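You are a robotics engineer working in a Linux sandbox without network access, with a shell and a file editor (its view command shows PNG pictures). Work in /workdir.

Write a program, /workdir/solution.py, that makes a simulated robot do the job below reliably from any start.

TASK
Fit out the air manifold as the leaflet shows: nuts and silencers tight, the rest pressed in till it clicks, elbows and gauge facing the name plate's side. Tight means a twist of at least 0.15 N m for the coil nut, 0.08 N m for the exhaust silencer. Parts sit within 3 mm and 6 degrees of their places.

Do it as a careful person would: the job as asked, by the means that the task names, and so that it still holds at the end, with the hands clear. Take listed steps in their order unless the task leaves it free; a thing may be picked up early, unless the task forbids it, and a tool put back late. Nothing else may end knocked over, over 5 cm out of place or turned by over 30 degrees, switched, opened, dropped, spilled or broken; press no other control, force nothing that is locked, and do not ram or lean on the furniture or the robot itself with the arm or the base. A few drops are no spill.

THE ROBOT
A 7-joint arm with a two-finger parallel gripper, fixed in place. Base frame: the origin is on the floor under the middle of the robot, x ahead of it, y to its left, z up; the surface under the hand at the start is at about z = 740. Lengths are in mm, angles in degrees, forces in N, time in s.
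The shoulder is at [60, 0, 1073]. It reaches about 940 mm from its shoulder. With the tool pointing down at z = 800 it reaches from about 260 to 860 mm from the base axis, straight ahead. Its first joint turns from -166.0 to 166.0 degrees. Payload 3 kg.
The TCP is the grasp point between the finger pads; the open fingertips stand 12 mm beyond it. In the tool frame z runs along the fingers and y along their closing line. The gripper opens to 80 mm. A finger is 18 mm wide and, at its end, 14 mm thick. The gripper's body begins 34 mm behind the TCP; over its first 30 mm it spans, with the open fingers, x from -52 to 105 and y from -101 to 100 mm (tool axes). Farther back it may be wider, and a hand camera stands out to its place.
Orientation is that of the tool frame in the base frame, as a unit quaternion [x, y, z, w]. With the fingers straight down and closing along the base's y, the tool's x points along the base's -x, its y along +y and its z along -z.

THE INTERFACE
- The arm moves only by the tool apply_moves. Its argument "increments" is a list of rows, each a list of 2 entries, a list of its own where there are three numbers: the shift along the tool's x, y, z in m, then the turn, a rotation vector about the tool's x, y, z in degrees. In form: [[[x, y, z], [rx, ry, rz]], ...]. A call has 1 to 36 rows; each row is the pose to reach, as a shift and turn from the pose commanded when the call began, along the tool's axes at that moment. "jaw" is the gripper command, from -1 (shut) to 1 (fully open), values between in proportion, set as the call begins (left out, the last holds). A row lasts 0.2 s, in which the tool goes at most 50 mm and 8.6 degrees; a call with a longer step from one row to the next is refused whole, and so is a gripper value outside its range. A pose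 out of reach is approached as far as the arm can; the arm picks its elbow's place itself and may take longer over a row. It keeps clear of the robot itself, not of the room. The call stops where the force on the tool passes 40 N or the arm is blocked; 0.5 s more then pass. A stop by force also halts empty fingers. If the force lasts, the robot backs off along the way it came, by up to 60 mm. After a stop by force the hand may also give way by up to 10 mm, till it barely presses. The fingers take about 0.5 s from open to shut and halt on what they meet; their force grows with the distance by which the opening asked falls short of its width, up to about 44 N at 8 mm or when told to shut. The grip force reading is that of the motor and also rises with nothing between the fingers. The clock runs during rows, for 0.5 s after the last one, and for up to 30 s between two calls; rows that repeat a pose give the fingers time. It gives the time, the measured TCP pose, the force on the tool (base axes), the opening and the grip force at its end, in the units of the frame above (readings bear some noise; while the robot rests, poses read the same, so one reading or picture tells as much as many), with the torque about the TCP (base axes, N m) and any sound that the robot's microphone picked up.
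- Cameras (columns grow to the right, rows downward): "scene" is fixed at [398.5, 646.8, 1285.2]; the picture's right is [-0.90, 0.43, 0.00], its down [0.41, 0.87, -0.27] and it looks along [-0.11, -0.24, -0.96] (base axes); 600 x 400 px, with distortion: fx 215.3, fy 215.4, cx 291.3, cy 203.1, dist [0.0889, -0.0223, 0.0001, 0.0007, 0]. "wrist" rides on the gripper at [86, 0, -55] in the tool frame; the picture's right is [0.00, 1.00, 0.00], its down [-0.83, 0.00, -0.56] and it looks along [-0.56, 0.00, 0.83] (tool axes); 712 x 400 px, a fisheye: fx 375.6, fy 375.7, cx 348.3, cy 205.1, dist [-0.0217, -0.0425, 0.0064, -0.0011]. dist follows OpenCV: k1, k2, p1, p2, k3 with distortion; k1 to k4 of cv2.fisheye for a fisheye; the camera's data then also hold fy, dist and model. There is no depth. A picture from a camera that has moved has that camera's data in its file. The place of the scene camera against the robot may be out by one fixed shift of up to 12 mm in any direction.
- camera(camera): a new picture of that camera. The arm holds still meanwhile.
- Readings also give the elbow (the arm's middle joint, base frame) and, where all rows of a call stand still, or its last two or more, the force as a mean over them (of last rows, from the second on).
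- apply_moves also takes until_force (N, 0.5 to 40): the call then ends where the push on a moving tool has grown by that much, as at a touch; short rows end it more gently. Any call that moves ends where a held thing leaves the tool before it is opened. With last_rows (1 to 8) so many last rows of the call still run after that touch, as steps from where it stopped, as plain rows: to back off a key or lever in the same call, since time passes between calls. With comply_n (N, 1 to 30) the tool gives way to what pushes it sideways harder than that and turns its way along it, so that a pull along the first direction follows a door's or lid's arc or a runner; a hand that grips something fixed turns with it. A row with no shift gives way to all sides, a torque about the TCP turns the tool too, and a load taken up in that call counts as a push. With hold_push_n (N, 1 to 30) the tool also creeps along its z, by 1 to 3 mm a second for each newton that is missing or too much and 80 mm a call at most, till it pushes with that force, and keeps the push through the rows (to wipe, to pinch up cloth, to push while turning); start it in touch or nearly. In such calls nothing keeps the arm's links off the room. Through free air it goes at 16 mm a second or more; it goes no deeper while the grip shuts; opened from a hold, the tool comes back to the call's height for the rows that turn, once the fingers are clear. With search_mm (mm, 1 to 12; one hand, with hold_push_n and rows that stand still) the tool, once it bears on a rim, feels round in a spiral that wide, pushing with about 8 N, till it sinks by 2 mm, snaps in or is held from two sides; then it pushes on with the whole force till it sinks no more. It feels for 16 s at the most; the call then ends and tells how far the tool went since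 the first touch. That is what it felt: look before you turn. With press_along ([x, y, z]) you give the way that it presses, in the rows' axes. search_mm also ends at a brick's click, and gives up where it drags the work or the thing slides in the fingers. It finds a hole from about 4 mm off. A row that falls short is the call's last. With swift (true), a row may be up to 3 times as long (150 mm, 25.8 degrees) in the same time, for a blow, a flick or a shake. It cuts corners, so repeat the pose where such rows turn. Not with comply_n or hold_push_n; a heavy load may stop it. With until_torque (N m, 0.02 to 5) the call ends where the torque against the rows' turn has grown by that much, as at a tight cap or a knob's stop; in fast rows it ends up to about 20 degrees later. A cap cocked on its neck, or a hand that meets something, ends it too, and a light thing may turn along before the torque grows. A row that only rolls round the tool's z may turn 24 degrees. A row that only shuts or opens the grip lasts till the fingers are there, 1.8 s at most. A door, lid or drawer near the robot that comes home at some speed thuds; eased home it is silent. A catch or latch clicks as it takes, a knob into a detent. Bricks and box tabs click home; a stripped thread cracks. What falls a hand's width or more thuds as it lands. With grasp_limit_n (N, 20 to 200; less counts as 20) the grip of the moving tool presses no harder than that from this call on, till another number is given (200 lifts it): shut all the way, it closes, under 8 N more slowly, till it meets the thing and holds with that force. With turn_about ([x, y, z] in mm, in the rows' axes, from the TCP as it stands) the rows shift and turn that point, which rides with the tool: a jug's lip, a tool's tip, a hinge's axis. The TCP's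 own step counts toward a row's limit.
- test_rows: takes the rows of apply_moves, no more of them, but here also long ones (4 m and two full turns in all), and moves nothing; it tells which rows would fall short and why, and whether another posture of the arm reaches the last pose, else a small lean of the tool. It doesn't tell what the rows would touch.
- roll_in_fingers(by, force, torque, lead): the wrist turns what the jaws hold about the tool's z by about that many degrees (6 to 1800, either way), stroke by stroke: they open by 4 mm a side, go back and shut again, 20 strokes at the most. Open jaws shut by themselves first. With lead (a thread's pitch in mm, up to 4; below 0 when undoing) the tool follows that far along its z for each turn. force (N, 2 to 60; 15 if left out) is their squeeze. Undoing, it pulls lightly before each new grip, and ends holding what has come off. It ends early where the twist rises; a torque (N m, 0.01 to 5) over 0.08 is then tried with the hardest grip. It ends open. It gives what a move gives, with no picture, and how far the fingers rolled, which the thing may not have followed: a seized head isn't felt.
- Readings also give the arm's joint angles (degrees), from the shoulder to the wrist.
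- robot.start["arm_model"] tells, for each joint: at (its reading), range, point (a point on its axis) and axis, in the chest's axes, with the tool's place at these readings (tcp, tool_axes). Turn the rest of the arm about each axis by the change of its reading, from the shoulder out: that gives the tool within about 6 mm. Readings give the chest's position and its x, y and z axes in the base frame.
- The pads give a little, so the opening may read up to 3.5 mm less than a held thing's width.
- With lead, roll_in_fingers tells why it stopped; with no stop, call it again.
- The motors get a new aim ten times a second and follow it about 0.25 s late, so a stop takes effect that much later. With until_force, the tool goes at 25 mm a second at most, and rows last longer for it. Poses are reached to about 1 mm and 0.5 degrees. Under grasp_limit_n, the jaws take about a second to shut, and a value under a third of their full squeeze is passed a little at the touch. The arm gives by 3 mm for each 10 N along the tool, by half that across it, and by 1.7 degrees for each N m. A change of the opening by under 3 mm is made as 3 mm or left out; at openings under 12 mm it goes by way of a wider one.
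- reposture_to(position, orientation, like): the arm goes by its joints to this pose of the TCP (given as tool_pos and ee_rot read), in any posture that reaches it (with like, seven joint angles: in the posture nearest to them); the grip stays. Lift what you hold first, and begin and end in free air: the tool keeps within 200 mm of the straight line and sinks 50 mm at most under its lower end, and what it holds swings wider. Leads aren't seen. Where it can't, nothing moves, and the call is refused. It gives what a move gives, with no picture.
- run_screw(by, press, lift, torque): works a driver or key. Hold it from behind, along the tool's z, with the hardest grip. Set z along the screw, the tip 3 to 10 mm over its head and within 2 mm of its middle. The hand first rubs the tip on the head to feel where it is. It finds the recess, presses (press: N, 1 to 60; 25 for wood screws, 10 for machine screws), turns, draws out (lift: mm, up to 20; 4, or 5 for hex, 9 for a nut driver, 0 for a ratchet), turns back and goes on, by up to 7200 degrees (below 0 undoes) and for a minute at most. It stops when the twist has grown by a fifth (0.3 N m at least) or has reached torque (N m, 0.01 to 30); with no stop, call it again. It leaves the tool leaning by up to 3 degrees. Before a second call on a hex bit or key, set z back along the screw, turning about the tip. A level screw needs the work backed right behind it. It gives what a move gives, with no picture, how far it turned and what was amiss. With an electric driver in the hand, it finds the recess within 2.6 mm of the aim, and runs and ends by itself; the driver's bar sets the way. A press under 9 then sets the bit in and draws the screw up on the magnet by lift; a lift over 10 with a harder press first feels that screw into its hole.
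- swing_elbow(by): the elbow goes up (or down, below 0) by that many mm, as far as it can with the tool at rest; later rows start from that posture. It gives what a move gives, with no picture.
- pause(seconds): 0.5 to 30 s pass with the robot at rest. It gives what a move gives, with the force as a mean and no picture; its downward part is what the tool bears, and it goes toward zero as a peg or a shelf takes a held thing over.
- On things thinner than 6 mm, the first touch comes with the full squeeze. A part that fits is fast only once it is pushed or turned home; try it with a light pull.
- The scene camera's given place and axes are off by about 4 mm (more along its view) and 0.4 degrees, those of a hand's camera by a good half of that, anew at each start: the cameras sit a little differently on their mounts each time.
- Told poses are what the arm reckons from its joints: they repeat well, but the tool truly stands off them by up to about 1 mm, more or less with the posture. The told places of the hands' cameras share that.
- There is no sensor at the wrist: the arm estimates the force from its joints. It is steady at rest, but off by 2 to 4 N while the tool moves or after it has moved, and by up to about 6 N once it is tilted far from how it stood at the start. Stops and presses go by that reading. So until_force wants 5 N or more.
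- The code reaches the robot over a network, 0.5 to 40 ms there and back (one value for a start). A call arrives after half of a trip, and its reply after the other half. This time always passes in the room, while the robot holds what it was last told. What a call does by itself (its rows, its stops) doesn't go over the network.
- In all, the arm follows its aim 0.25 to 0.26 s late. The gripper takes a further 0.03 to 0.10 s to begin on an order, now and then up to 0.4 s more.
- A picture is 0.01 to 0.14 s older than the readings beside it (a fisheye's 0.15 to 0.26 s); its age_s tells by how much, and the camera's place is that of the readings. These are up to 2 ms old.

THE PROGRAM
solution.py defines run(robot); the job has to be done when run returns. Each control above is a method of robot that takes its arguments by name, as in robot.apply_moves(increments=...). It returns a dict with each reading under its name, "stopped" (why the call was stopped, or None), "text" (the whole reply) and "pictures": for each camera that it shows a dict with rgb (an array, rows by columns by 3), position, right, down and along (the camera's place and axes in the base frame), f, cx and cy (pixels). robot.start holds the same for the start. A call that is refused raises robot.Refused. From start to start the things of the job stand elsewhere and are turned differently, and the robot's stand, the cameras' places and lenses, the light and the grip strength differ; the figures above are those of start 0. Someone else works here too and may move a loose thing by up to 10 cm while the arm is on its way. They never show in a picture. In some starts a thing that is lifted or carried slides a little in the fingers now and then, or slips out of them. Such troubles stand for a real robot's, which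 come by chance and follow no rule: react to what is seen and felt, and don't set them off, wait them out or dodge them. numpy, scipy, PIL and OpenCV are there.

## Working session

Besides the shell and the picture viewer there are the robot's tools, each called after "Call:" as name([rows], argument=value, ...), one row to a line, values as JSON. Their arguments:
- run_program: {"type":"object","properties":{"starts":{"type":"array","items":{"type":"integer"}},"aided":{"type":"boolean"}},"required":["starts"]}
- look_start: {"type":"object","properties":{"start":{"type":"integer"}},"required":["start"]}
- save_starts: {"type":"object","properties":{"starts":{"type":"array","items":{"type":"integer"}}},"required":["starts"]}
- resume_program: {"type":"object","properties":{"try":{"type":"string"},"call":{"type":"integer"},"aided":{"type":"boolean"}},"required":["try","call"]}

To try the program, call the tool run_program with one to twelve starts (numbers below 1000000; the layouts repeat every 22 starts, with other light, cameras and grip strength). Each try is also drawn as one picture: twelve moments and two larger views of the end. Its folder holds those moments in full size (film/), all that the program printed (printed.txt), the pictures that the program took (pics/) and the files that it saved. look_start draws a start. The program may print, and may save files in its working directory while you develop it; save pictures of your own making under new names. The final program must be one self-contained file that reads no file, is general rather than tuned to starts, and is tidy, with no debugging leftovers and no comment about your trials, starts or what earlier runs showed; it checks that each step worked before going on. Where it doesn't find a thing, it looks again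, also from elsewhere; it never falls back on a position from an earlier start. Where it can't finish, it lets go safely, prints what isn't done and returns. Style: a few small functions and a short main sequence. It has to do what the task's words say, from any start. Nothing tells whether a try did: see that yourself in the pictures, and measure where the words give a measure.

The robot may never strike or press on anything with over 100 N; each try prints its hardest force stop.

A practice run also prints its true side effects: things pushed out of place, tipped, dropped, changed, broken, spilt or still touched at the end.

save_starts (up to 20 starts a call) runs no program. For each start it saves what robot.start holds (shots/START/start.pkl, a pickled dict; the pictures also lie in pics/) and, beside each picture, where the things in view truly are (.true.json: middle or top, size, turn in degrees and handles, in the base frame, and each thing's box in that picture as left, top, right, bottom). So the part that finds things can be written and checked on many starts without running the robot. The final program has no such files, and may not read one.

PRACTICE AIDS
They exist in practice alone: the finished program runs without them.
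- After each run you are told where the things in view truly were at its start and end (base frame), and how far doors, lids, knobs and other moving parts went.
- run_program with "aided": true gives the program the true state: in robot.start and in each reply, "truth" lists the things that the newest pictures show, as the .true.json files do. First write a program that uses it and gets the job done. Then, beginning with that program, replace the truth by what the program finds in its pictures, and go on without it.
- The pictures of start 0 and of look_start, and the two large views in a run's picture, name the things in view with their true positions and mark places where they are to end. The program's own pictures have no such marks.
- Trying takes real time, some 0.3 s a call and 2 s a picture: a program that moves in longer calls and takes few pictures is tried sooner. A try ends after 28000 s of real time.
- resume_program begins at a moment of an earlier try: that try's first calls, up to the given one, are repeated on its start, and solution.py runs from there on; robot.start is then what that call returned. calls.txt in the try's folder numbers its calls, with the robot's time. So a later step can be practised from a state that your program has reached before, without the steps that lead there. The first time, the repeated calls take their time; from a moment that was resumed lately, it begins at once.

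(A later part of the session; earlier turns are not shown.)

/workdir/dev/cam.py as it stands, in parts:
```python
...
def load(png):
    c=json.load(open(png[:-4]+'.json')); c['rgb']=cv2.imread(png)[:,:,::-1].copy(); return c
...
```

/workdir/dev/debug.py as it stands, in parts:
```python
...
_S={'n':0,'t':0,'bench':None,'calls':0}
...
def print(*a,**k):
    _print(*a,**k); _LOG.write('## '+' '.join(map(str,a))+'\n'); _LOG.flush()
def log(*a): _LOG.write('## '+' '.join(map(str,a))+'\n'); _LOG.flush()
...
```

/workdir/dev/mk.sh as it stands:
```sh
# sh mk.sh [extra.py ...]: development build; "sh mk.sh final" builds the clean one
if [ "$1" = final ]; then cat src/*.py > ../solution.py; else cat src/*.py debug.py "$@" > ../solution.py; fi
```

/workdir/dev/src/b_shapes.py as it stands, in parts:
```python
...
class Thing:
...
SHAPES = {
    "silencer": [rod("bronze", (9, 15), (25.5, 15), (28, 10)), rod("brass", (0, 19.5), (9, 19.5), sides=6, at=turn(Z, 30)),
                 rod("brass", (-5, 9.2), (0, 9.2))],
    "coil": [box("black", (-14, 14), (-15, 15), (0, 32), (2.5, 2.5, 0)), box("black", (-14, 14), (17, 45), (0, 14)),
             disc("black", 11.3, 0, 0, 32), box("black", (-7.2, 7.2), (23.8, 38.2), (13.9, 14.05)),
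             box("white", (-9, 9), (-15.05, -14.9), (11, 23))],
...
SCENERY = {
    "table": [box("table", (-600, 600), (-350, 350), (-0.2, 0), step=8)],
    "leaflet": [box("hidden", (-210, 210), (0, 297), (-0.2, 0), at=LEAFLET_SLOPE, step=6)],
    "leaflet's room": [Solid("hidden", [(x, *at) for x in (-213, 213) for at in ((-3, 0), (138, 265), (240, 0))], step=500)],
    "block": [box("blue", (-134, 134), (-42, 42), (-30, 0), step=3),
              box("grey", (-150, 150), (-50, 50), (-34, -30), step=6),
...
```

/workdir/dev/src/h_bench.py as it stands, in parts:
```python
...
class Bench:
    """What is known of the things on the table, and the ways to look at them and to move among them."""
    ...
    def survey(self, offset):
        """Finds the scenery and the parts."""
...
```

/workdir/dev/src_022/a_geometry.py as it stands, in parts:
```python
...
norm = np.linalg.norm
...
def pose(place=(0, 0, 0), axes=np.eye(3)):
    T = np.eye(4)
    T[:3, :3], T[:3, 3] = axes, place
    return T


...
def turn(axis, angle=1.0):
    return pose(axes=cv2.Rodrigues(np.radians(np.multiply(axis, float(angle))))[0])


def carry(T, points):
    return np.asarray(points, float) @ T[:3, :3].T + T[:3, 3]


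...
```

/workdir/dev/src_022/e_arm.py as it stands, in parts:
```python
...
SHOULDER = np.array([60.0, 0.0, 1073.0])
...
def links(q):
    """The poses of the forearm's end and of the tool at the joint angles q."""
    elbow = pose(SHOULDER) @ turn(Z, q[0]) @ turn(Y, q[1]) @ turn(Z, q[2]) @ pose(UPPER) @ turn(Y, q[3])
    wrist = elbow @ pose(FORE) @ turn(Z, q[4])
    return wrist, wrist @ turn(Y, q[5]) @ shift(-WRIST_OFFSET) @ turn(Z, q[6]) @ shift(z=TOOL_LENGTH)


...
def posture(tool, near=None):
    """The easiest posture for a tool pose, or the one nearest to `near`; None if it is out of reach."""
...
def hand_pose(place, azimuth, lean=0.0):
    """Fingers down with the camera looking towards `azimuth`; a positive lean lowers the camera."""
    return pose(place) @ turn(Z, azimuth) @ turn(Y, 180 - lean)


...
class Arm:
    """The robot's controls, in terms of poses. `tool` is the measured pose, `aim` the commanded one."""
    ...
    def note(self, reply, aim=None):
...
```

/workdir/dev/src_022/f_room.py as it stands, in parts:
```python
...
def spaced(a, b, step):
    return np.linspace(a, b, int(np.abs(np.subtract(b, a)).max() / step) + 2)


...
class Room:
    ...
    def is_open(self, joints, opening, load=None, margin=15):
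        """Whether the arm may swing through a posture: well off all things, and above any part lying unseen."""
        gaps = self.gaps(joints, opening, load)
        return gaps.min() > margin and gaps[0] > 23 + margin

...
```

View /workdir/runs/023_start93/film/10_2228s.png

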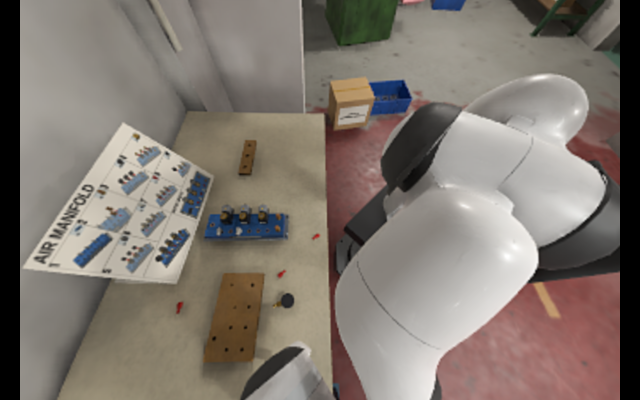

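View /workdir/runs/023_start93/film.png

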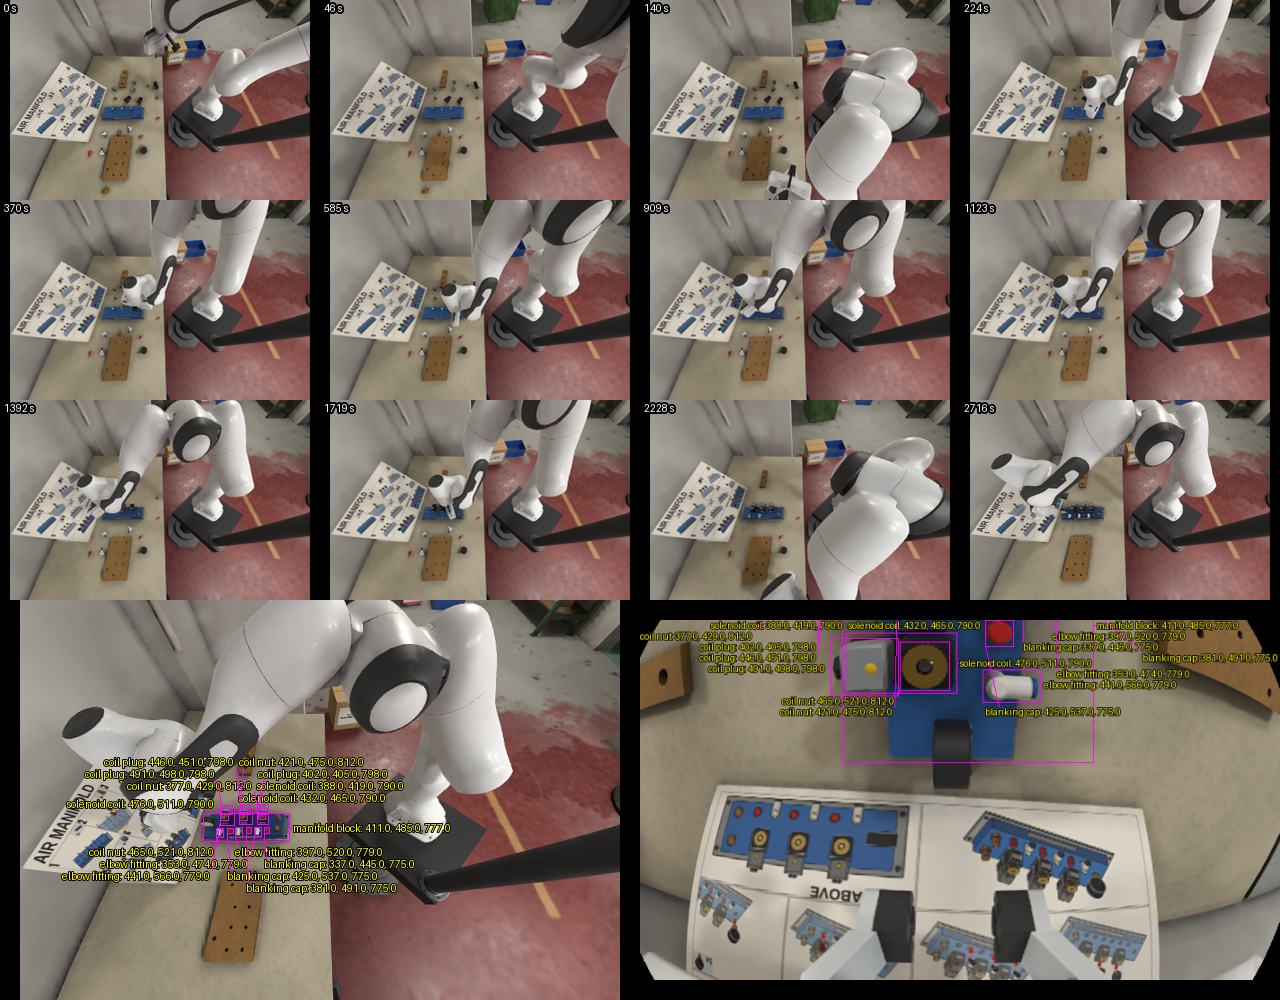

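```bash
cd /workdir && python3 - <<'E'
import pickle,glob,numpy as np,json,cv2
np.set_printoptions(precision=2,suppress=True,linewidth=200)
ims=[]
for s in range(22):
    st=pickle.load(open(f'shots/{s}/start.pkl','rb'))
    p=st['pictures']['scene']
    print(s,np.array(p['position']).round(0),np.array(p['along']),st['tool_pos'],np.array(st['joint angles']).round(0), st['chest position'])
    ims.append(cv2.resize(p['rgb'][:,:,::-1],(360,240)))
ims+= [np.zeros_like(ims[0])]*2
cv2.imwrite('/tmp/a.png',np.vstack([np.hstack(ims[i:i+4]) for i in range(0,24,4)]))
print(st['arm_model'])
E
ls runs/023_start93/pics | head
```

```text
0 [ 398.  647. 1285.] [-0.11 -0.24 -0.96] [368.4, 421.5, 1009.1] [ 54.  -0.   0. 128.  -0.  52.  54.] [0.0, 0.1, 1073.0]
1 [ 219. -489. 1451.] [-0.06  0.84 -0.54] [415.3, 250.9, 1064.5] [ 33. -19.   2. 140.   1.  59.  35.] [0.1, 0.0, 1072.9]
2 [ 227.  495. 1448.] [ 0.51 -0.36 -0.78] [362.8, -123.0, 1085.0] [-10. -42. -11. 154.  -8.  68. -15.] [0.0, -0.1, 1073.1]
3 [ 398.  498. 1445.] [-0.15 -0.12 -0.98] [75.7, 438.3, 1083.4] [ 67. -21.  20. 137.   8.  62.  82.] [0.1, -0.1, 1073.1]
4 [ 396.  645. 1286.] [-0.27 -0.37 -0.89] [402.0, 272.0, 997.3] [ 38. -13.   1. 145.   0.  48.  38.] [0.2, -0.1, 1073.0]
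5 [ 398. -489. 1290.] [-0.17  0.8  -0.58] [380.1, 301.8, 999.0] [ 42. -13.   1. 144.   0.  48.  43.] [-0.1, 0.1, 1073.0]
6 [ 222.  649. 1285.] [ 0.15 -0.04 -0.99] [426.2, 232.2, 1002.5] [ 32. -14.   0. 145.   0.  49.  32.] [0.1, -0.1, 1073.0]
7 [  56.  492. 1289.] [ 0.46 -0.6  -0.66] [499.3, 196.7, 1008.5] [ 24.  -7.   0. 136.   0.  50.  24.] [0.0, -0.1, 1073.0]
8 [ 220.  498. 1296.] [ 0.01 -0.14 -0.99] [191.6, 355.9, 1054.9] [ 68. -29.   1. 150.   1.  59.  69.] [-0.0, 0.0, 1073.1]
9 [  54.  503. 1286.] [ 0.31  0.25 -0.92] [402.5, 270.8, 1081.6] [ 36. -20.   2. 138.   1.  62.  38.] [0.1, 0.1, 1072.8]
10 [  56.  500. 1286.] [ 0.48 -0.   -0.88] [455.2, 129.5, 1015.1] [ 18. -19.   0. 148.   0.  51.  18.] [0.0, -0.0, 1073.0]
11 [ 399.  498. 1445.] [-0.06 -0.17 -0.98] [2.7, 382.3, 1013.3] [ 60. -30.  39. 152.  23.  55.  80.] [-0.0, 0.1, 1072.9]
12 [  61. -646. 1452.] [ 0.83  0.34 -0.44] [370.4, 314.1, 1008.6] [ 44. -14.   1. 144.   0.  50.  45.] [0.1, 0.0, 1073.0]
13 [  59.  650. 1448.] [ 0.66 -0.01 -0.75] [495.1, -29.3, 1090.7] [ -2. -20.  -2. 137.  -1.  63.  -3.] [0.0, 0.0, 1072.9]
14 [ 398. -488. 1452.] [-0.13  0.88 -0.46] [153.3, 445.3, 1080.4] [ 77. -16.   1. 135.   0.  61.  78.] [-0.0, -0.2, 1072.9]
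15 [ 225.  644. 1447.] [ 0.4  -0.42 -0.81] [389.5, 129.7, 1086.9] [ 22. -36.  -0. 150.  -0.  66.  22.] [0.1, -0.0, 1072.9]
16 [  55.  643. 1288.] [ 0.36 -0.56 -0.75] [346.3, 439.9, 1089.0] [ 57.  -5.   0. 121.   0.  63.  57.] [0.0, 0.1, 1072.9]
17 [ 399.  647. 1296.] [-0.05 -0.24 -0.97] [200.6, 320.6, 1013.6] [ 66. -31.   0. 158.   0.  53.  66.] [-0.2, -0.1, 1073.1]
18 [ 226.  647. 1286.] [ 0.43 -0.22 -0.88] [252.4, 318.6, 1023.3] [ 58. -28.   1. 154.   0.  54.  58.] [-0.1, 0.1, 1073.0]
19 [ 217.  645. 1446.] [-0.23 -0.36 -0.9 ] [223.6, 322.2, 1006.1] [ 62. -28.   1. 157.   0.  51.  63.] [0.0, 0.0, 1073.0]
20 [ 399.  647. 1285.] [-0.07 -0.24 -0.97] [362.2, 425.0, 997.5] [ 53.   1.   2. 129.   0.  50.  55.] [-0.1, -0.1, 1073.0]
21 [  58.  498. 1288.] [ 0.61 -0.16 -0.78] [431.2, -15.2, 1067.7] [ -1. -31.  -1. 150.  -0.  61.  -2.] [-0.1, -0.1, 1073.1]
{'at': [-1.45, -31.28, -0.84, 149.88, -0.52, 61.32, -1.95], 'range': [[-164.0, 164.0], [-99.0, 99.0], [-164.0, 164.0], [6.0, 174.0], [-164.0, 164.0], [-33.0, 179.0], [-209.0, 119.0]], 'point': [[60.0, 0.0, 0.0], [60.0, 0.0, 0.0], [-104.0, 4.1, 270.1], [-33.6, 1.2, 312.9], [342.8, -12.2, 201.5], [342.8, -12.2, 201.5], [430.9, -15.2, 94.7]], 'axis': [[0.0, 0.0, 1.0], [0.0253, 0.9997, 0.0], [-0.5191, 0.0131, 0.8546], [0.0378, 0.9993, 0.0076], [0.8775, -0.0295, -0.4786], [0.0334, 0.9994, -0.0003], [0.0014, -0.0004, -1.0]], 'slides': [False, False, False, False, False, False, False], 'tcp': [431.1, -15.2, -5.3], 'tool_axes': [[-1.0, -0.0006, -0.0014], [-0.0006, 1.0, -0.0004], [0.0014, -0.0004, -1.0]]}
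000_scene.json
000_scene.png
000_wrist.json
000_wrist.png
006_wrist.json
006_wrist.png
009_wrist.json
009_wrist.png
013_wrist.json
013_wrist.png
```

View /tmp/a.png

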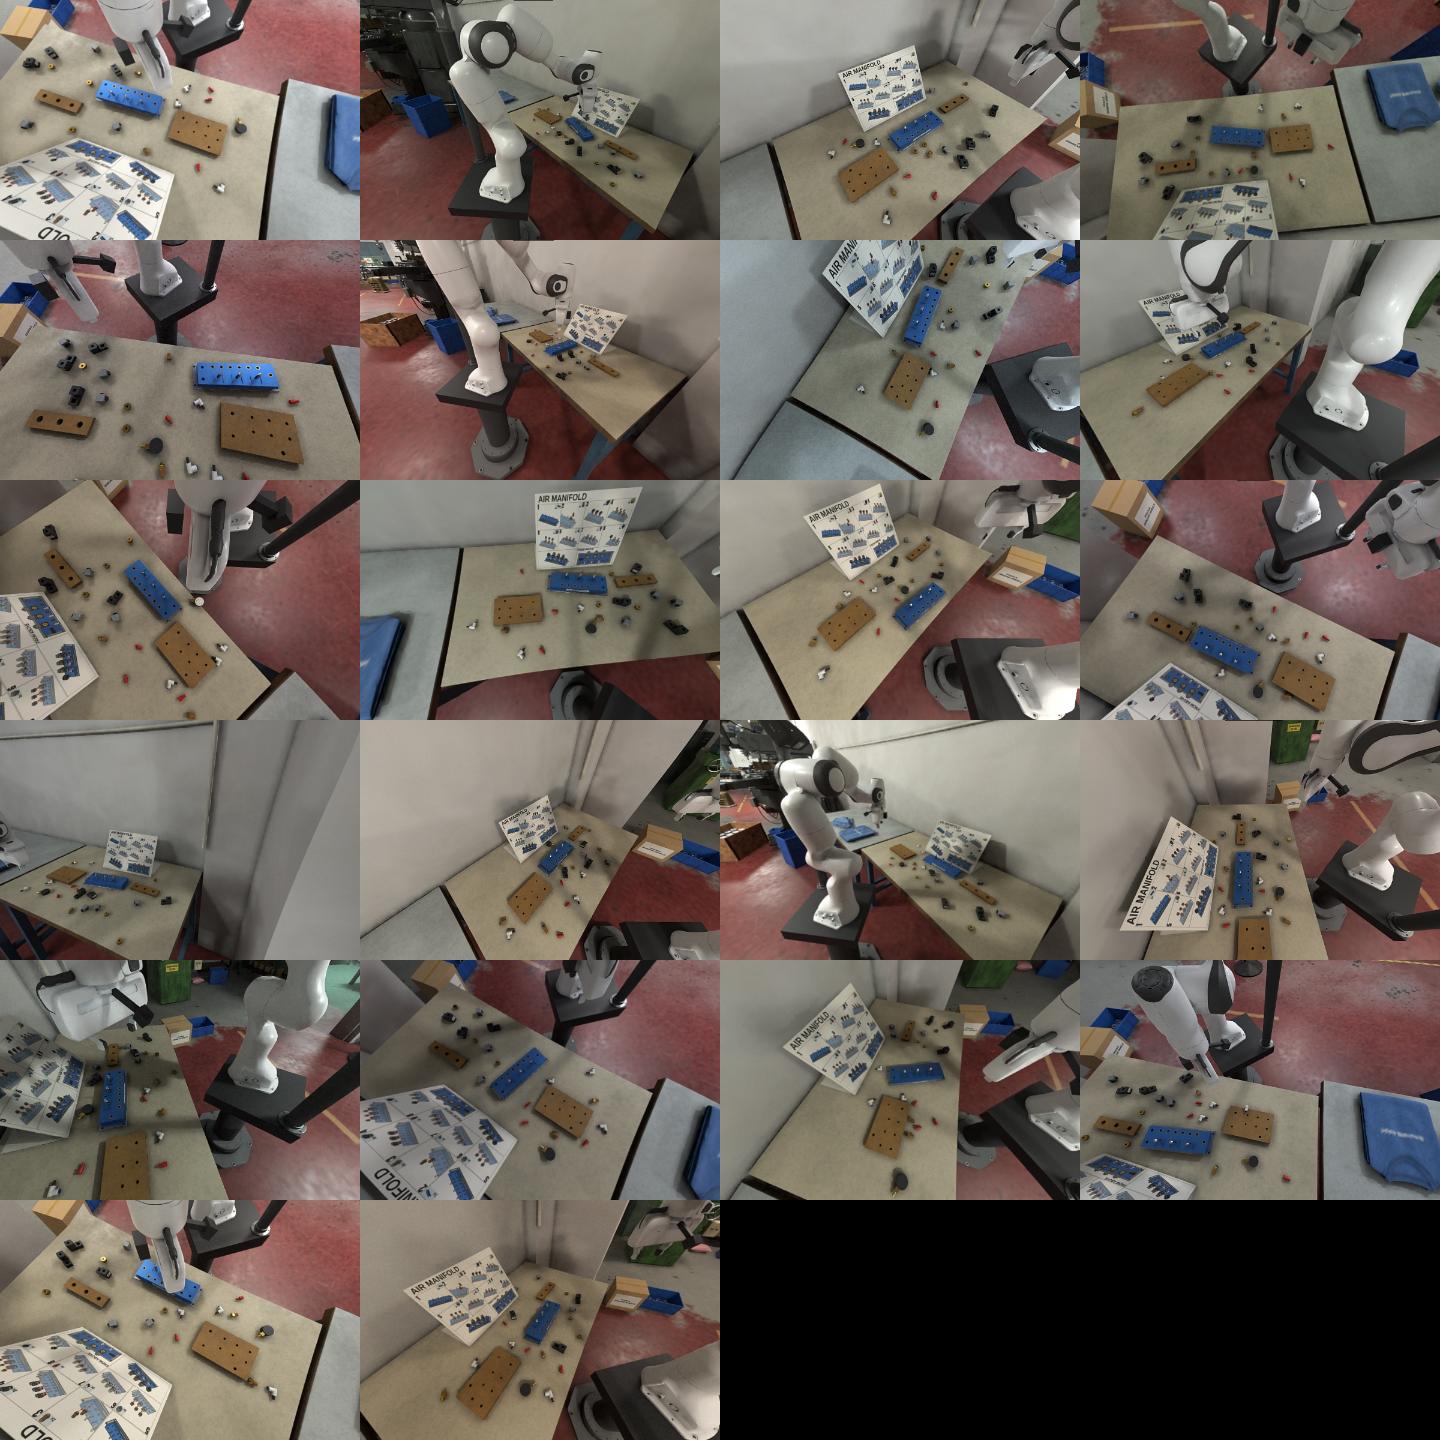

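```bash
cd /workdir && cat > dev/t_mast.py <<'E'
import pickle,numpy as np,cv2,sys
def proj(p,P):
    R=np.array([p['right'],p['down'],p['along']]); q=(np.array(P,float)-p['position'])@R.T
    K=np.array([[p['f'],0,p['cx']],[0,p['fy'],p['cy']],[0,0,1]])
    ok=(q[:,2]>50)&(np.hypot(q[:,0],q[:,1])<1.75*q[:,2])
    if p.get('model')=='fisheye': uv=cv2.fisheye.projectPoints(q[None],np.zeros(3),np.zeros(3),K,np.array(p['dist'],float))[0].reshape(-1,2)
    else: uv=cv2.projectPoints(q,np.zeros(3),np.zeros(3),K,np.array(p['dist'],float))[0].reshape(-1,2)
    return uv[ok]
x,y,r=map(float,sys.argv[1:4])
ims=[]
for s in (0,3,4,5,6,11,15,16,19):
    p=pickle.load(open(f'/workdir/shots/{s}/start.pkl','rb'))['pictures']['scene']
    im=(255*(p['rgb'][:,:,::-1]/255)**.6).astype(np.uint8).copy()
    for z in range(740,1600,60):
        for uv in proj(p,[(x+r*np.cos(a),y+r*np.sin(a),z) for a in np.arange(0,6.28,.4)]): cv2.circle(im,(int(round(uv[0])),int(round(uv[1]))),0,(0,255,0),-1)
    ims.append(cv2.resize(im,(600,400)))
cv2.imwrite('/tmp/a.png',np.vstack([np.hstack(ims[i:i+3]) for i in range(0,9,3)]))
E
python3 dev/t_mast.py -130 160 25
```

```text
(no output)
```

View /tmp/a.png

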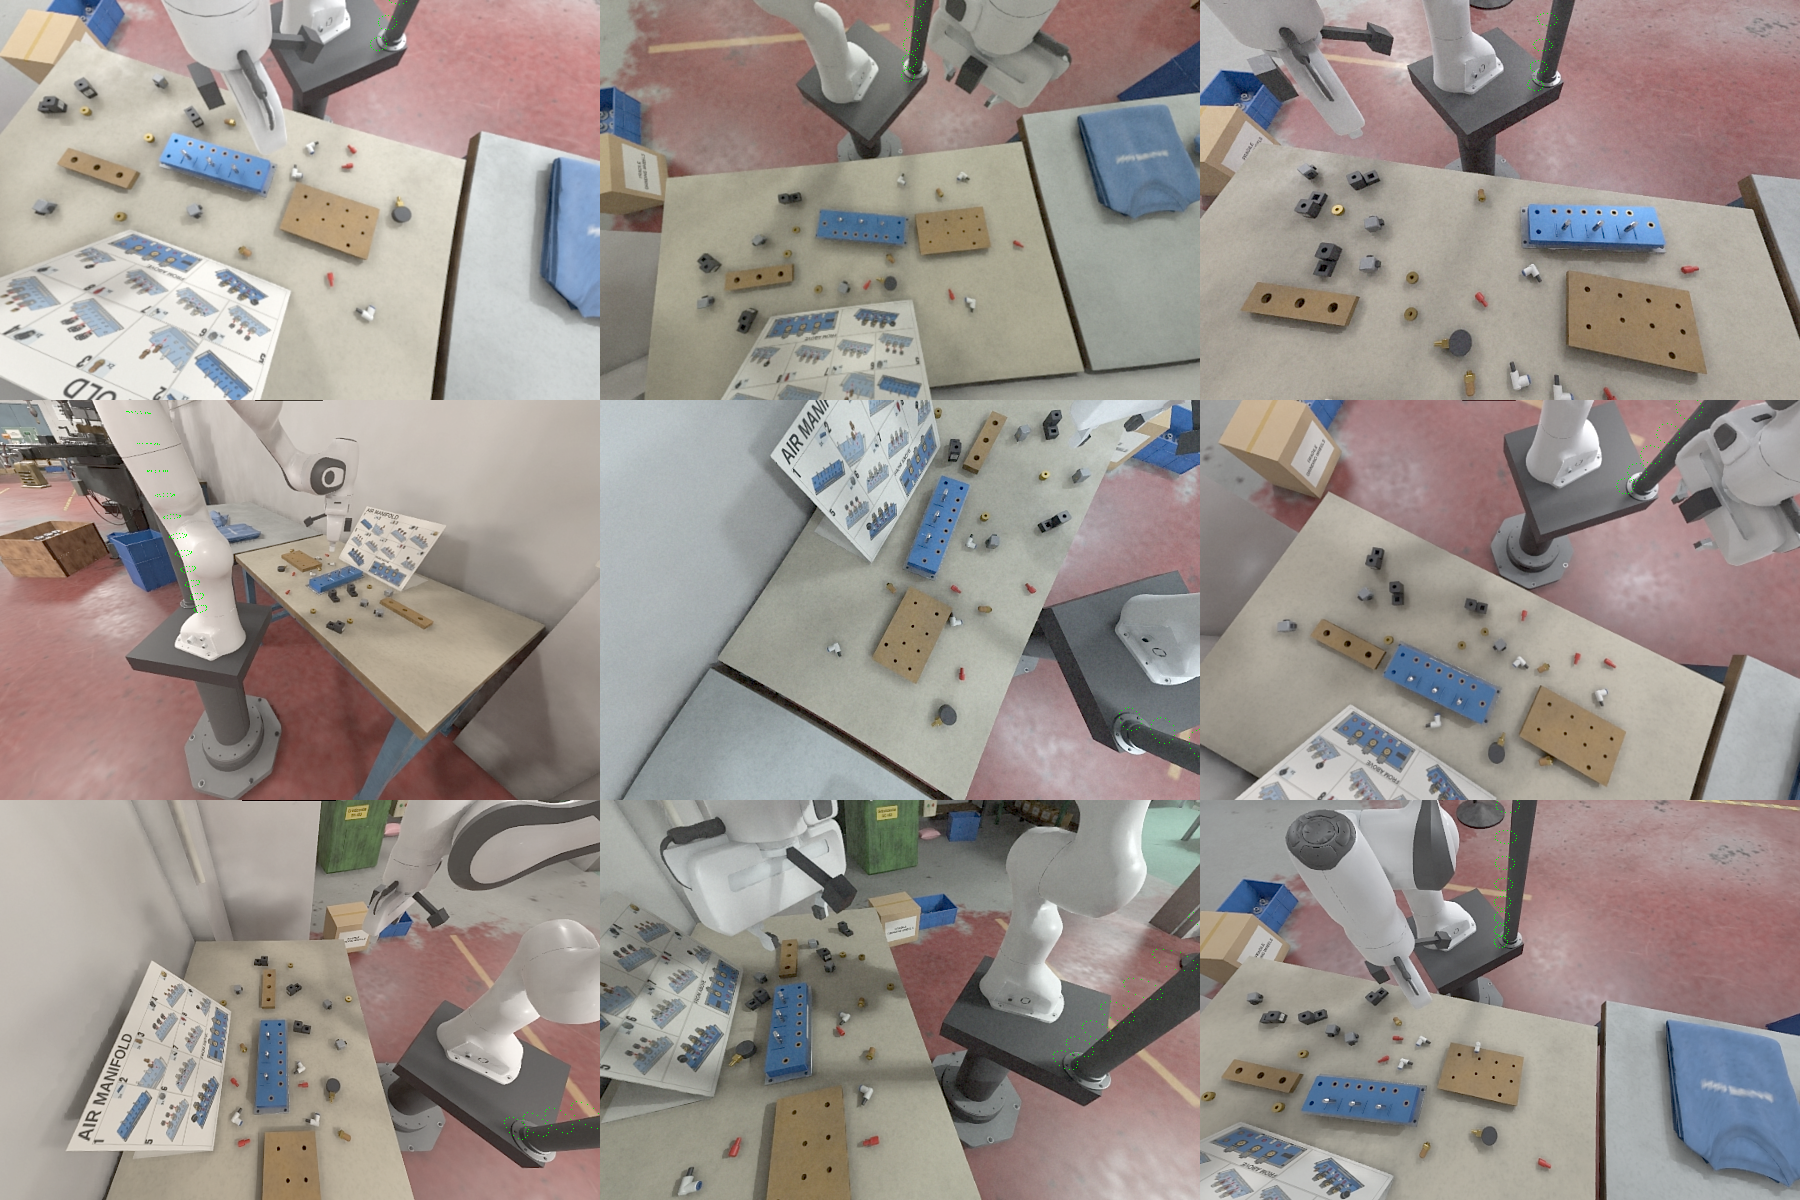

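```bash
cd /workdir && python3 dev/t_mast.py -142 188 20
```

```text
(no output)
```

View /tmp/a.png

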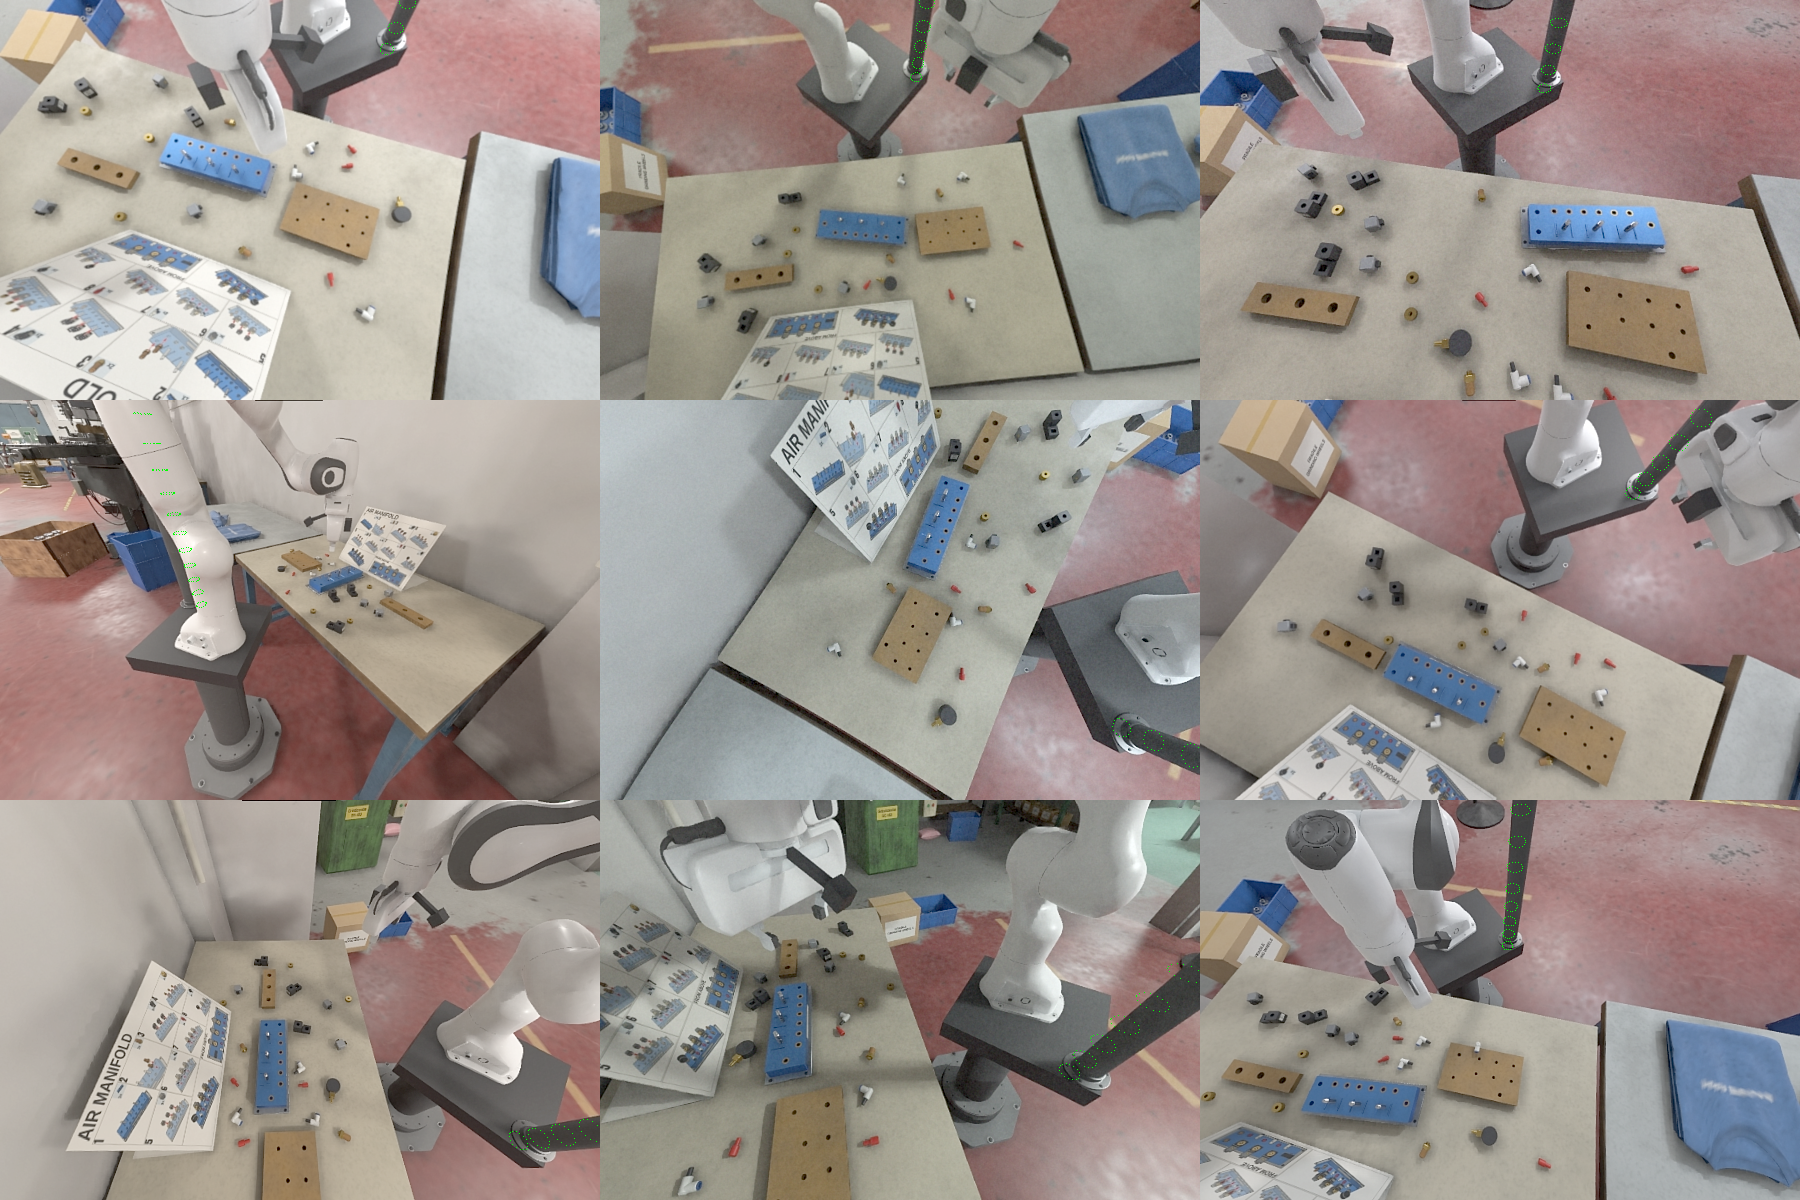

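```bash
cd /workdir/dev && cp -r src src_023 && cat >> debug.py <<'E'
class _Spy:
    def __init__(s,robot): s._r=robot
    def __getattr__(s,k): return getattr(s._r,k)
    def reposture_to(s,**k):
        q0=_S['bench'].arm.joints
        try: r=s._r.reposture_to(**k)
        except s._r.Refused as e:
            P=np.array([links(q)[1][:3,3] for q in np.linspace(q0,k['like'],21)])
            log('REFUSED',q0,'->',np.array(k['like']),P[0],P[-1],'dip %.0f'%(min(P[0,2],P[-1,2])-P[:,2].min()),'off %.0f'%norm(P-np.linspace(P[0],P[-1],21),axis=1).max(),str(e)[:400]); raise
        if abs(np.subtract(r['joint angles'],k['like'])).max()>8: log('POSTURE',q0,'->',np.array(k['like']),'got',np.array(r['joint angles']))
        return r
_ainit=Arm.__init__
Arm.__init__=lambda self,robot:_ainit(self,_Spy(robot))
E
cat > x_swing.py <<'E'


def run(robot):
    st=_pk.load(open('/workdir/runs/023_start97/survey.pkl','rb'))
    th=lambda rows:[Thing(n,SHAPES.get(n) or SCENERY["leaflet's room" if n=='leaflet' else n],T,b) for n,T,b in rows]
    bench=Bench(Arm(robot)); arm=bench.arm
    bench.scenery={t.name:t for t in th(st['scenery'])}; bench.loose=th(st['loose'])
    room=bench.room(); rng=np.random.default_rng(1); n=0; ok=0
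    while n<90:
        place=carry(pose(SHOULDER)@turn(Z,rng.uniform(0,90)),(rng.uniform(420,720),0,0)); place[2]=rng.uniform(900,930)
        T=hand_pose(place,rng.uniform(0,360),rng.choice([25,30,30,-60,-50,0,-30]))
        q=posture(T)
        if q is None or not room.is_open(q,30,margin=40): continue
        count=int(abs((q-arm.joints)/(60,60,60,60,80,80,170)).max())+1
        if not all(room.is_open(s,30,margin=40) for s in spaced(arm.joints,q,3)[2:]): continue
        n+=1
        for s in np.linspace(arm.joints,q,count+1)[1:]:
            T=links(s)[1]; q0=arm.joints; t0=_S['t']
            P=np.array([links(u)[1][:3,3] for u in np.linspace(q0,s,21)])
            try:
                arm.note(arm.robot.reposture_to(position=T[:3,3].tolist(),orientation=Rotation.from_matrix(T[:3,:3]).as_quat().tolist(),like=s.tolist()),T)
                log('OK',q0,'->',s,'dip %.0f'%(min(P[0,2],P[-1,2])-P[:,2].min()),'off %.0f'%norm(P-np.linspace(P[0],P[-1],21),axis=1).max(),'dt %.1f'%(_S['t']-t0),'dq %.0f'%abs(s-q0).max())
            except robot.Refused: break
E
sh mk.sh x_swing.py
```

```text
(no output)
```

Call:
run_program(starts=[97])

```text
start 97: the program ran to its end; ended at 407 s after 150 calls; force stops 0; side effects: none; picture: runs/025_start97/film.png
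truly, at the start (base frame, mm): manifold block middle [453.0, 541.0, 777.0], turned -57.0 degrees; solenoid coil middle [493.0, 329.0, 756.0], turned 20.0 degrees; solenoid coil middle [727.0, 349.0, 756.0], turned -89.0 degrees; solenoid coil middle [512.0, 117.0, 756.0], turned -19.0 degrees; coil nut middle [516.0, 258.0, 746.0], turned -54.0 degrees; coil plug middle [413.0, 276.0, 753.0], turned 43.0 degrees; elbow fitting middle [346.0, 461.0, 747.0], turned 81.0 degrees; blanking cap middle [85.0, 488.0, 747.0], turned -101.0 degrees; coil nut middle [419.0, 399.0, 746.0], turned -96.0 degrees; coil plug middle [619.0, 225.0, 753.0], turned 124.0 degrees; blanking cap middle [259.0, 543.0, 747.0], turned 109.0 degrees; coil nut middle [622.0, 429.0, 746.0], turned -117.0 degrees; coil plug middle [633.0, 142.0, 753.0], turned 143.0 degrees; elbow fitting middle [29.0, 545.0, 747.0], turned -93.0 degrees; blanking cap middle [338.0, 820.0, 747.0], turned -130.0 degrees; pressure gauge middle [305.0, 375.0, 750.0], turned -92.0 degrees
truly, at the end (base frame, mm): manifold block middle [453.0, 541.0, 777.0], turned -57.0 degrees; solenoid coil middle [493.0, 329.0, 756.0], turned 20.0 degrees; solenoid coil middle [727.0, 349.0, 756.0], turned -89.0 degrees; solenoid coil middle [512.0, 117.0, 756.0], turned -19.0 degrees; coil nut middle [516.0, 258.0, 746.0], turned -54.0 degrees; coil plug middle [413.0, 276.0, 753.0], turned 43.0 degrees; elbow fitting middle [346.0, 461.0, 747.0], turned 81.0 degrees; blanking cap middle [85.0, 488.0, 747.0], turned -101.0 degrees; coil nut middle [419.0, 399.0, 746.0], turned -96.0 degrees; coil plug middle [619.0, 225.0, 753.0], turned 124.0 degrees; elbow fitting middle [-23.0, 799.0, 747.0], turned 33.0 degrees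; coil nut middle [622.0, 429.0, 746.0], turned -117.0 degrees; coil plug middle [633.0, 142.0, 753.0], turned 143.0 degrees; elbow fitting middle [29.0, 545.0, 747.0], turned -93.0 degrees; blanking cap middle [338.0, 820.0, 747.0], turned -130.0 degrees; pressure gauge middle [305.0, 375.0, 750.0], turned -92.0 degrees
```

```bash
cd /workdir && grep "^## REFUSED\|^## POSTURE" runs/025_start97/log.txt | cut -c1-600; grep "^## OK" runs/025_start97/log.txt | sed 's/.*dip/dip/' | sort -k2 -n -r | head -30
```

```text
## POSTURE [  21.3    8.8  -10.1  135.6  -45.1   40.5 -105.5] -> [ 49.2   3.8 -29.4 145.2 -88.   40.1 -43. ] got [ 38.    3.4 -18.1 145.3 -88.4  41.  -43.1]
## POSTURE [ 20.3   7.4  -3.  139.6  78.5  16.8 -27.8] -> [  3.   -0.5   0.3 147.9 131.   22.6  32. ] got [ 11.4  -0.5  -8.2 147.8 130.7  22.4  32.4]
dip 62 off 66 dt 3.3 dq 106
dip 36 off 68 dt 3.4 dq 77
dip 28 off 37 dt 3.3 dq 102
dip 20 off 94 dt 2.5 dq 59
dip 20 off 55 dt 2.6 dq 76
dip 20 off 40 dt 2.7 dq 83
dip 15 off 24 dt 2.6 dq 80
dip 14 off 38 dt 2.0 dq 57
dip 13 off 26 dt 3.4 dq 113
dip 11 off 27 dt 3.2 dq 103
dip 10 off 31 dt 1.9 dq 52
dip 9 off 80 dt 2.5 dq 64
dip 9 off 46 dt 2.8 dq 54
dip 8 off 90 dt 2.3 dq 61
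dip 8 off 22 dt 3.3 dq 103
dip 8 off 20 dt 2.1 dq 57
dip 7 off 23 dt 2.7 dq 49
dip 7 off 16 dt 2.1 dq 58
dip 7 off 13 dt 5.0 dq 147
dip 7 off 13 dt 4.4 dq 156
dip 6 off 24 dt 2.2 dq 51
dip 6 off 24 dt 2.0 dq 44
dip 5 off 38 dt 3.5 dq 120
dip 5 off 21 dt 1.8 dq 48
dip 4 off 30 dt 2.8 dq 90
dip 4 off 13 dt 4.0 dq 106
dip 4 off 10 dt 2.6 dq 80
dip 3 off 7 dt 3.2 dq 107
dip 3 off 32 dt 4.6 dq 160
dip 3 off 24 dt 4.1 dq 109
```

```bash
cd /workdir && for s in 95 96 97; do n=$(grep -n "stopped in row.*passed\|stopped in row.*force" runs/023_start$s/log.txt | grep -v "grown\|grew" | head -1 | cut -d: -f1); echo == $s $n; sed -n "$((n-8)),$((n+4))p" runs/023_start$s/log.txt | sed 's/joints allow a turn[^|]*|\?//' | cut -c1-380; done
```

```text
== 95 122
## picture 100 sight
##   fit sight silencer tool axes [-0.3 -0.3  0.8] [-0.2  0.   0.2] agree 0.55
##   fit sight silencer tool axes [-0.3 -0.2  0.7] [-0.2  0.2  0.2] agree 0.55
##   fit sight silencer tool axes [ 0.1 -0.3 -1.7] [  0.1 -10.2  -0.1] agree 0.25
##   fit sight silencer tool axes [ 0.1 -0.3 -0.6] [0.  0.3 0. ] agree 0.17
##   fit sight silencer tool axes [ 1.6 -0.6  0.2] [-0.2  0.2  0. ] agree 0.27
##   fit sight rack tool axes [0.4 0.2 1.3] [0.1 0.1 0.1] agree 0.83
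101 t170.4 move<insert<stand_in_rack [668.1, 375.7, 794.1] F[1.1, 1.4, 3.3] gap 13.9 q7 -124 
102 t171.9 move<insert<stand_in_rack [668.4, 375.3, 788.4] F[0.5, 1.1, 2.2] gap 13.9 q7 -124  stopped in row 4: the force on the tool changed by as much as was asked; the commanded pose now lies on the row's line, as far along as the tool got
103 t178.5 push<insert<stand_in_rack [670.2, 374.3, 787.6] F[0.5, 1.1, 8.7] gap 13.9 q7 -124 
104 t195.2 push<insert<stand_in_rack [664.1, 370.9, 780.4] F[3.9, 2.7, 9.5] gap 13.9 q7 -124  the tool went since the first touch: [-6.0, -3.4, -7.2]
105 t196.5 move<grip<let_go [664.0, 371.1, 780.4] F[0.8, 1.6, 2.0] gap 19.7 q7 -124 
106 t198.1 move<let_go<stand_in_rack [662.5, 369.8, 820.5] F[3.1, 1.6, 1.8] gap 19.7 q7 -122 
== 96 124
## picture 97 sight
##   fit sight silencer tool axes [-0.9 -0.2  0.2] [ 0.1 -0.   0. ] agree 0.44
##   fit sight silencer tool axes [-0.6 -0.2 -0.4] [ 0.1 -1.9  0. ] agree 0.43
##   fit sight silencer tool axes [-2.6 -0.3 -0.4] [-0.1 -1.9 -0.1] agree 0.20
##   fit sight silencer tool axes [ 2.1 -0.   0.3] [0.  0.6 0.1] agree 0.27
##   fit sight silencer tool axes [-0.1 -0.3  1. ] [-0.2  1.5  0.2] agree 0.17
##   fit sight block tool axes [-0.3  0.1  0.4] [ 0.  -0.   0.1] agree 0.60
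98 t167.3 move<insert<seat_part [229.7, 448.7, 810.3] F[-2.1, -0.9, -0.4] gap 13.9 q7 -113 
99 t168.6 move<insert<seat_part [229.8, 448.5, 804.9] F[-1.9, -1.1, 0.6] gap 13.9 q7 -113  stopped in row 4: the force on the tool changed by as much as was asked; the commanded pose now lies on the row's line, as far along as the tool got
100 t175.2 screw_tight<seat_part<fit_part [229.3, 448.8, 804.6] F[-0.8, -1.4, 0.6] gap 22.9 q7 -34 fingers rolled: 80.0 | strokes: 2
101 t177.9 move<screw_tight<seat_part [229.7, 447.9, 804.2] F[-1.7, -2.7, -2.8] gap 22.9 q7 -103 
102 t184.7 screw_tight<seat_part<fit_part [229.5, 448.0, 804.0] F[-2.5, -0.5, -1.4] gap 22.6 q7 -28 fingers rolled: 80.0 | strokes: 2
103 t187.3 move<screw_tight<seat_part [230.3, 448.7, 804.6] F[-0.1, -2.3, -1.7] gap 22.6 q7 -96 
== 97 143
## picture 116 sight
##   fit sight silencer tool axes [-0.2  0.1  0.4] [-0.2  0.  -0.2] agree 0.42
##   fit sight silencer tool axes [-0.3  0.1  0.6] [-0.3  0.9 -0.2] agree 0.44
##   fit sight silencer tool axes [-0.5  0.1 -2.6] [-0.3  3.4 -0.2] agree 0.44
##   fit sight silencer tool axes [ 2.5 -0.6  0.8] [-0.2 -0.2 -0.2] agree 0.22
##   fit sight silencer tool axes [1.2 0.2 0. ] [ 0.   1.3 -0. ] agree 0.16
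##   fit sight block tool axes [-0.1  0.6  0.1] [-0. -0.  0.] agree 0.43
117 t204.4 move<insert<seat_part [535.1, 454.4, 809.4] F[-0.4, -0.1, -0.6] gap 13.7 q7 -126 
118 t205.7 move<insert<seat_part [535.7, 454.3, 805.0] F[2.0, 1.4, -0.1] gap 13.7 q7 -126  stopped in row 4: the force on the tool changed by as much as was asked; the commanded pose now lies on the row's line, as far along as the tool got
119 t212.3 screw_tight<seat_part<fit_part [534.5, 453.4, 805.5] F[-1.2, -1.2, 0.4] gap 22.7 q7 -48 fingers rolled: 80.0 | strokes: 2
120 t215.0 move<screw_tight<seat_part [534.8, 454.7, 803.1] F[-0.5, 0.2, 0.5] gap 22.7 q7 -120 
121 t221.5 screw_tight<seat_part<fit_part [535.1, 453.8, 803.4] F[1.2, 1.1, -0.3] gap 23.0 q7 -45 fingers rolled: 80.0 | strokes: 2
122 t224.3 move<screw_tight<seat_part [534.3, 455.1, 803.4] F[0.1, -0.6, -1.0] gap 23.0 q7 -115 
```

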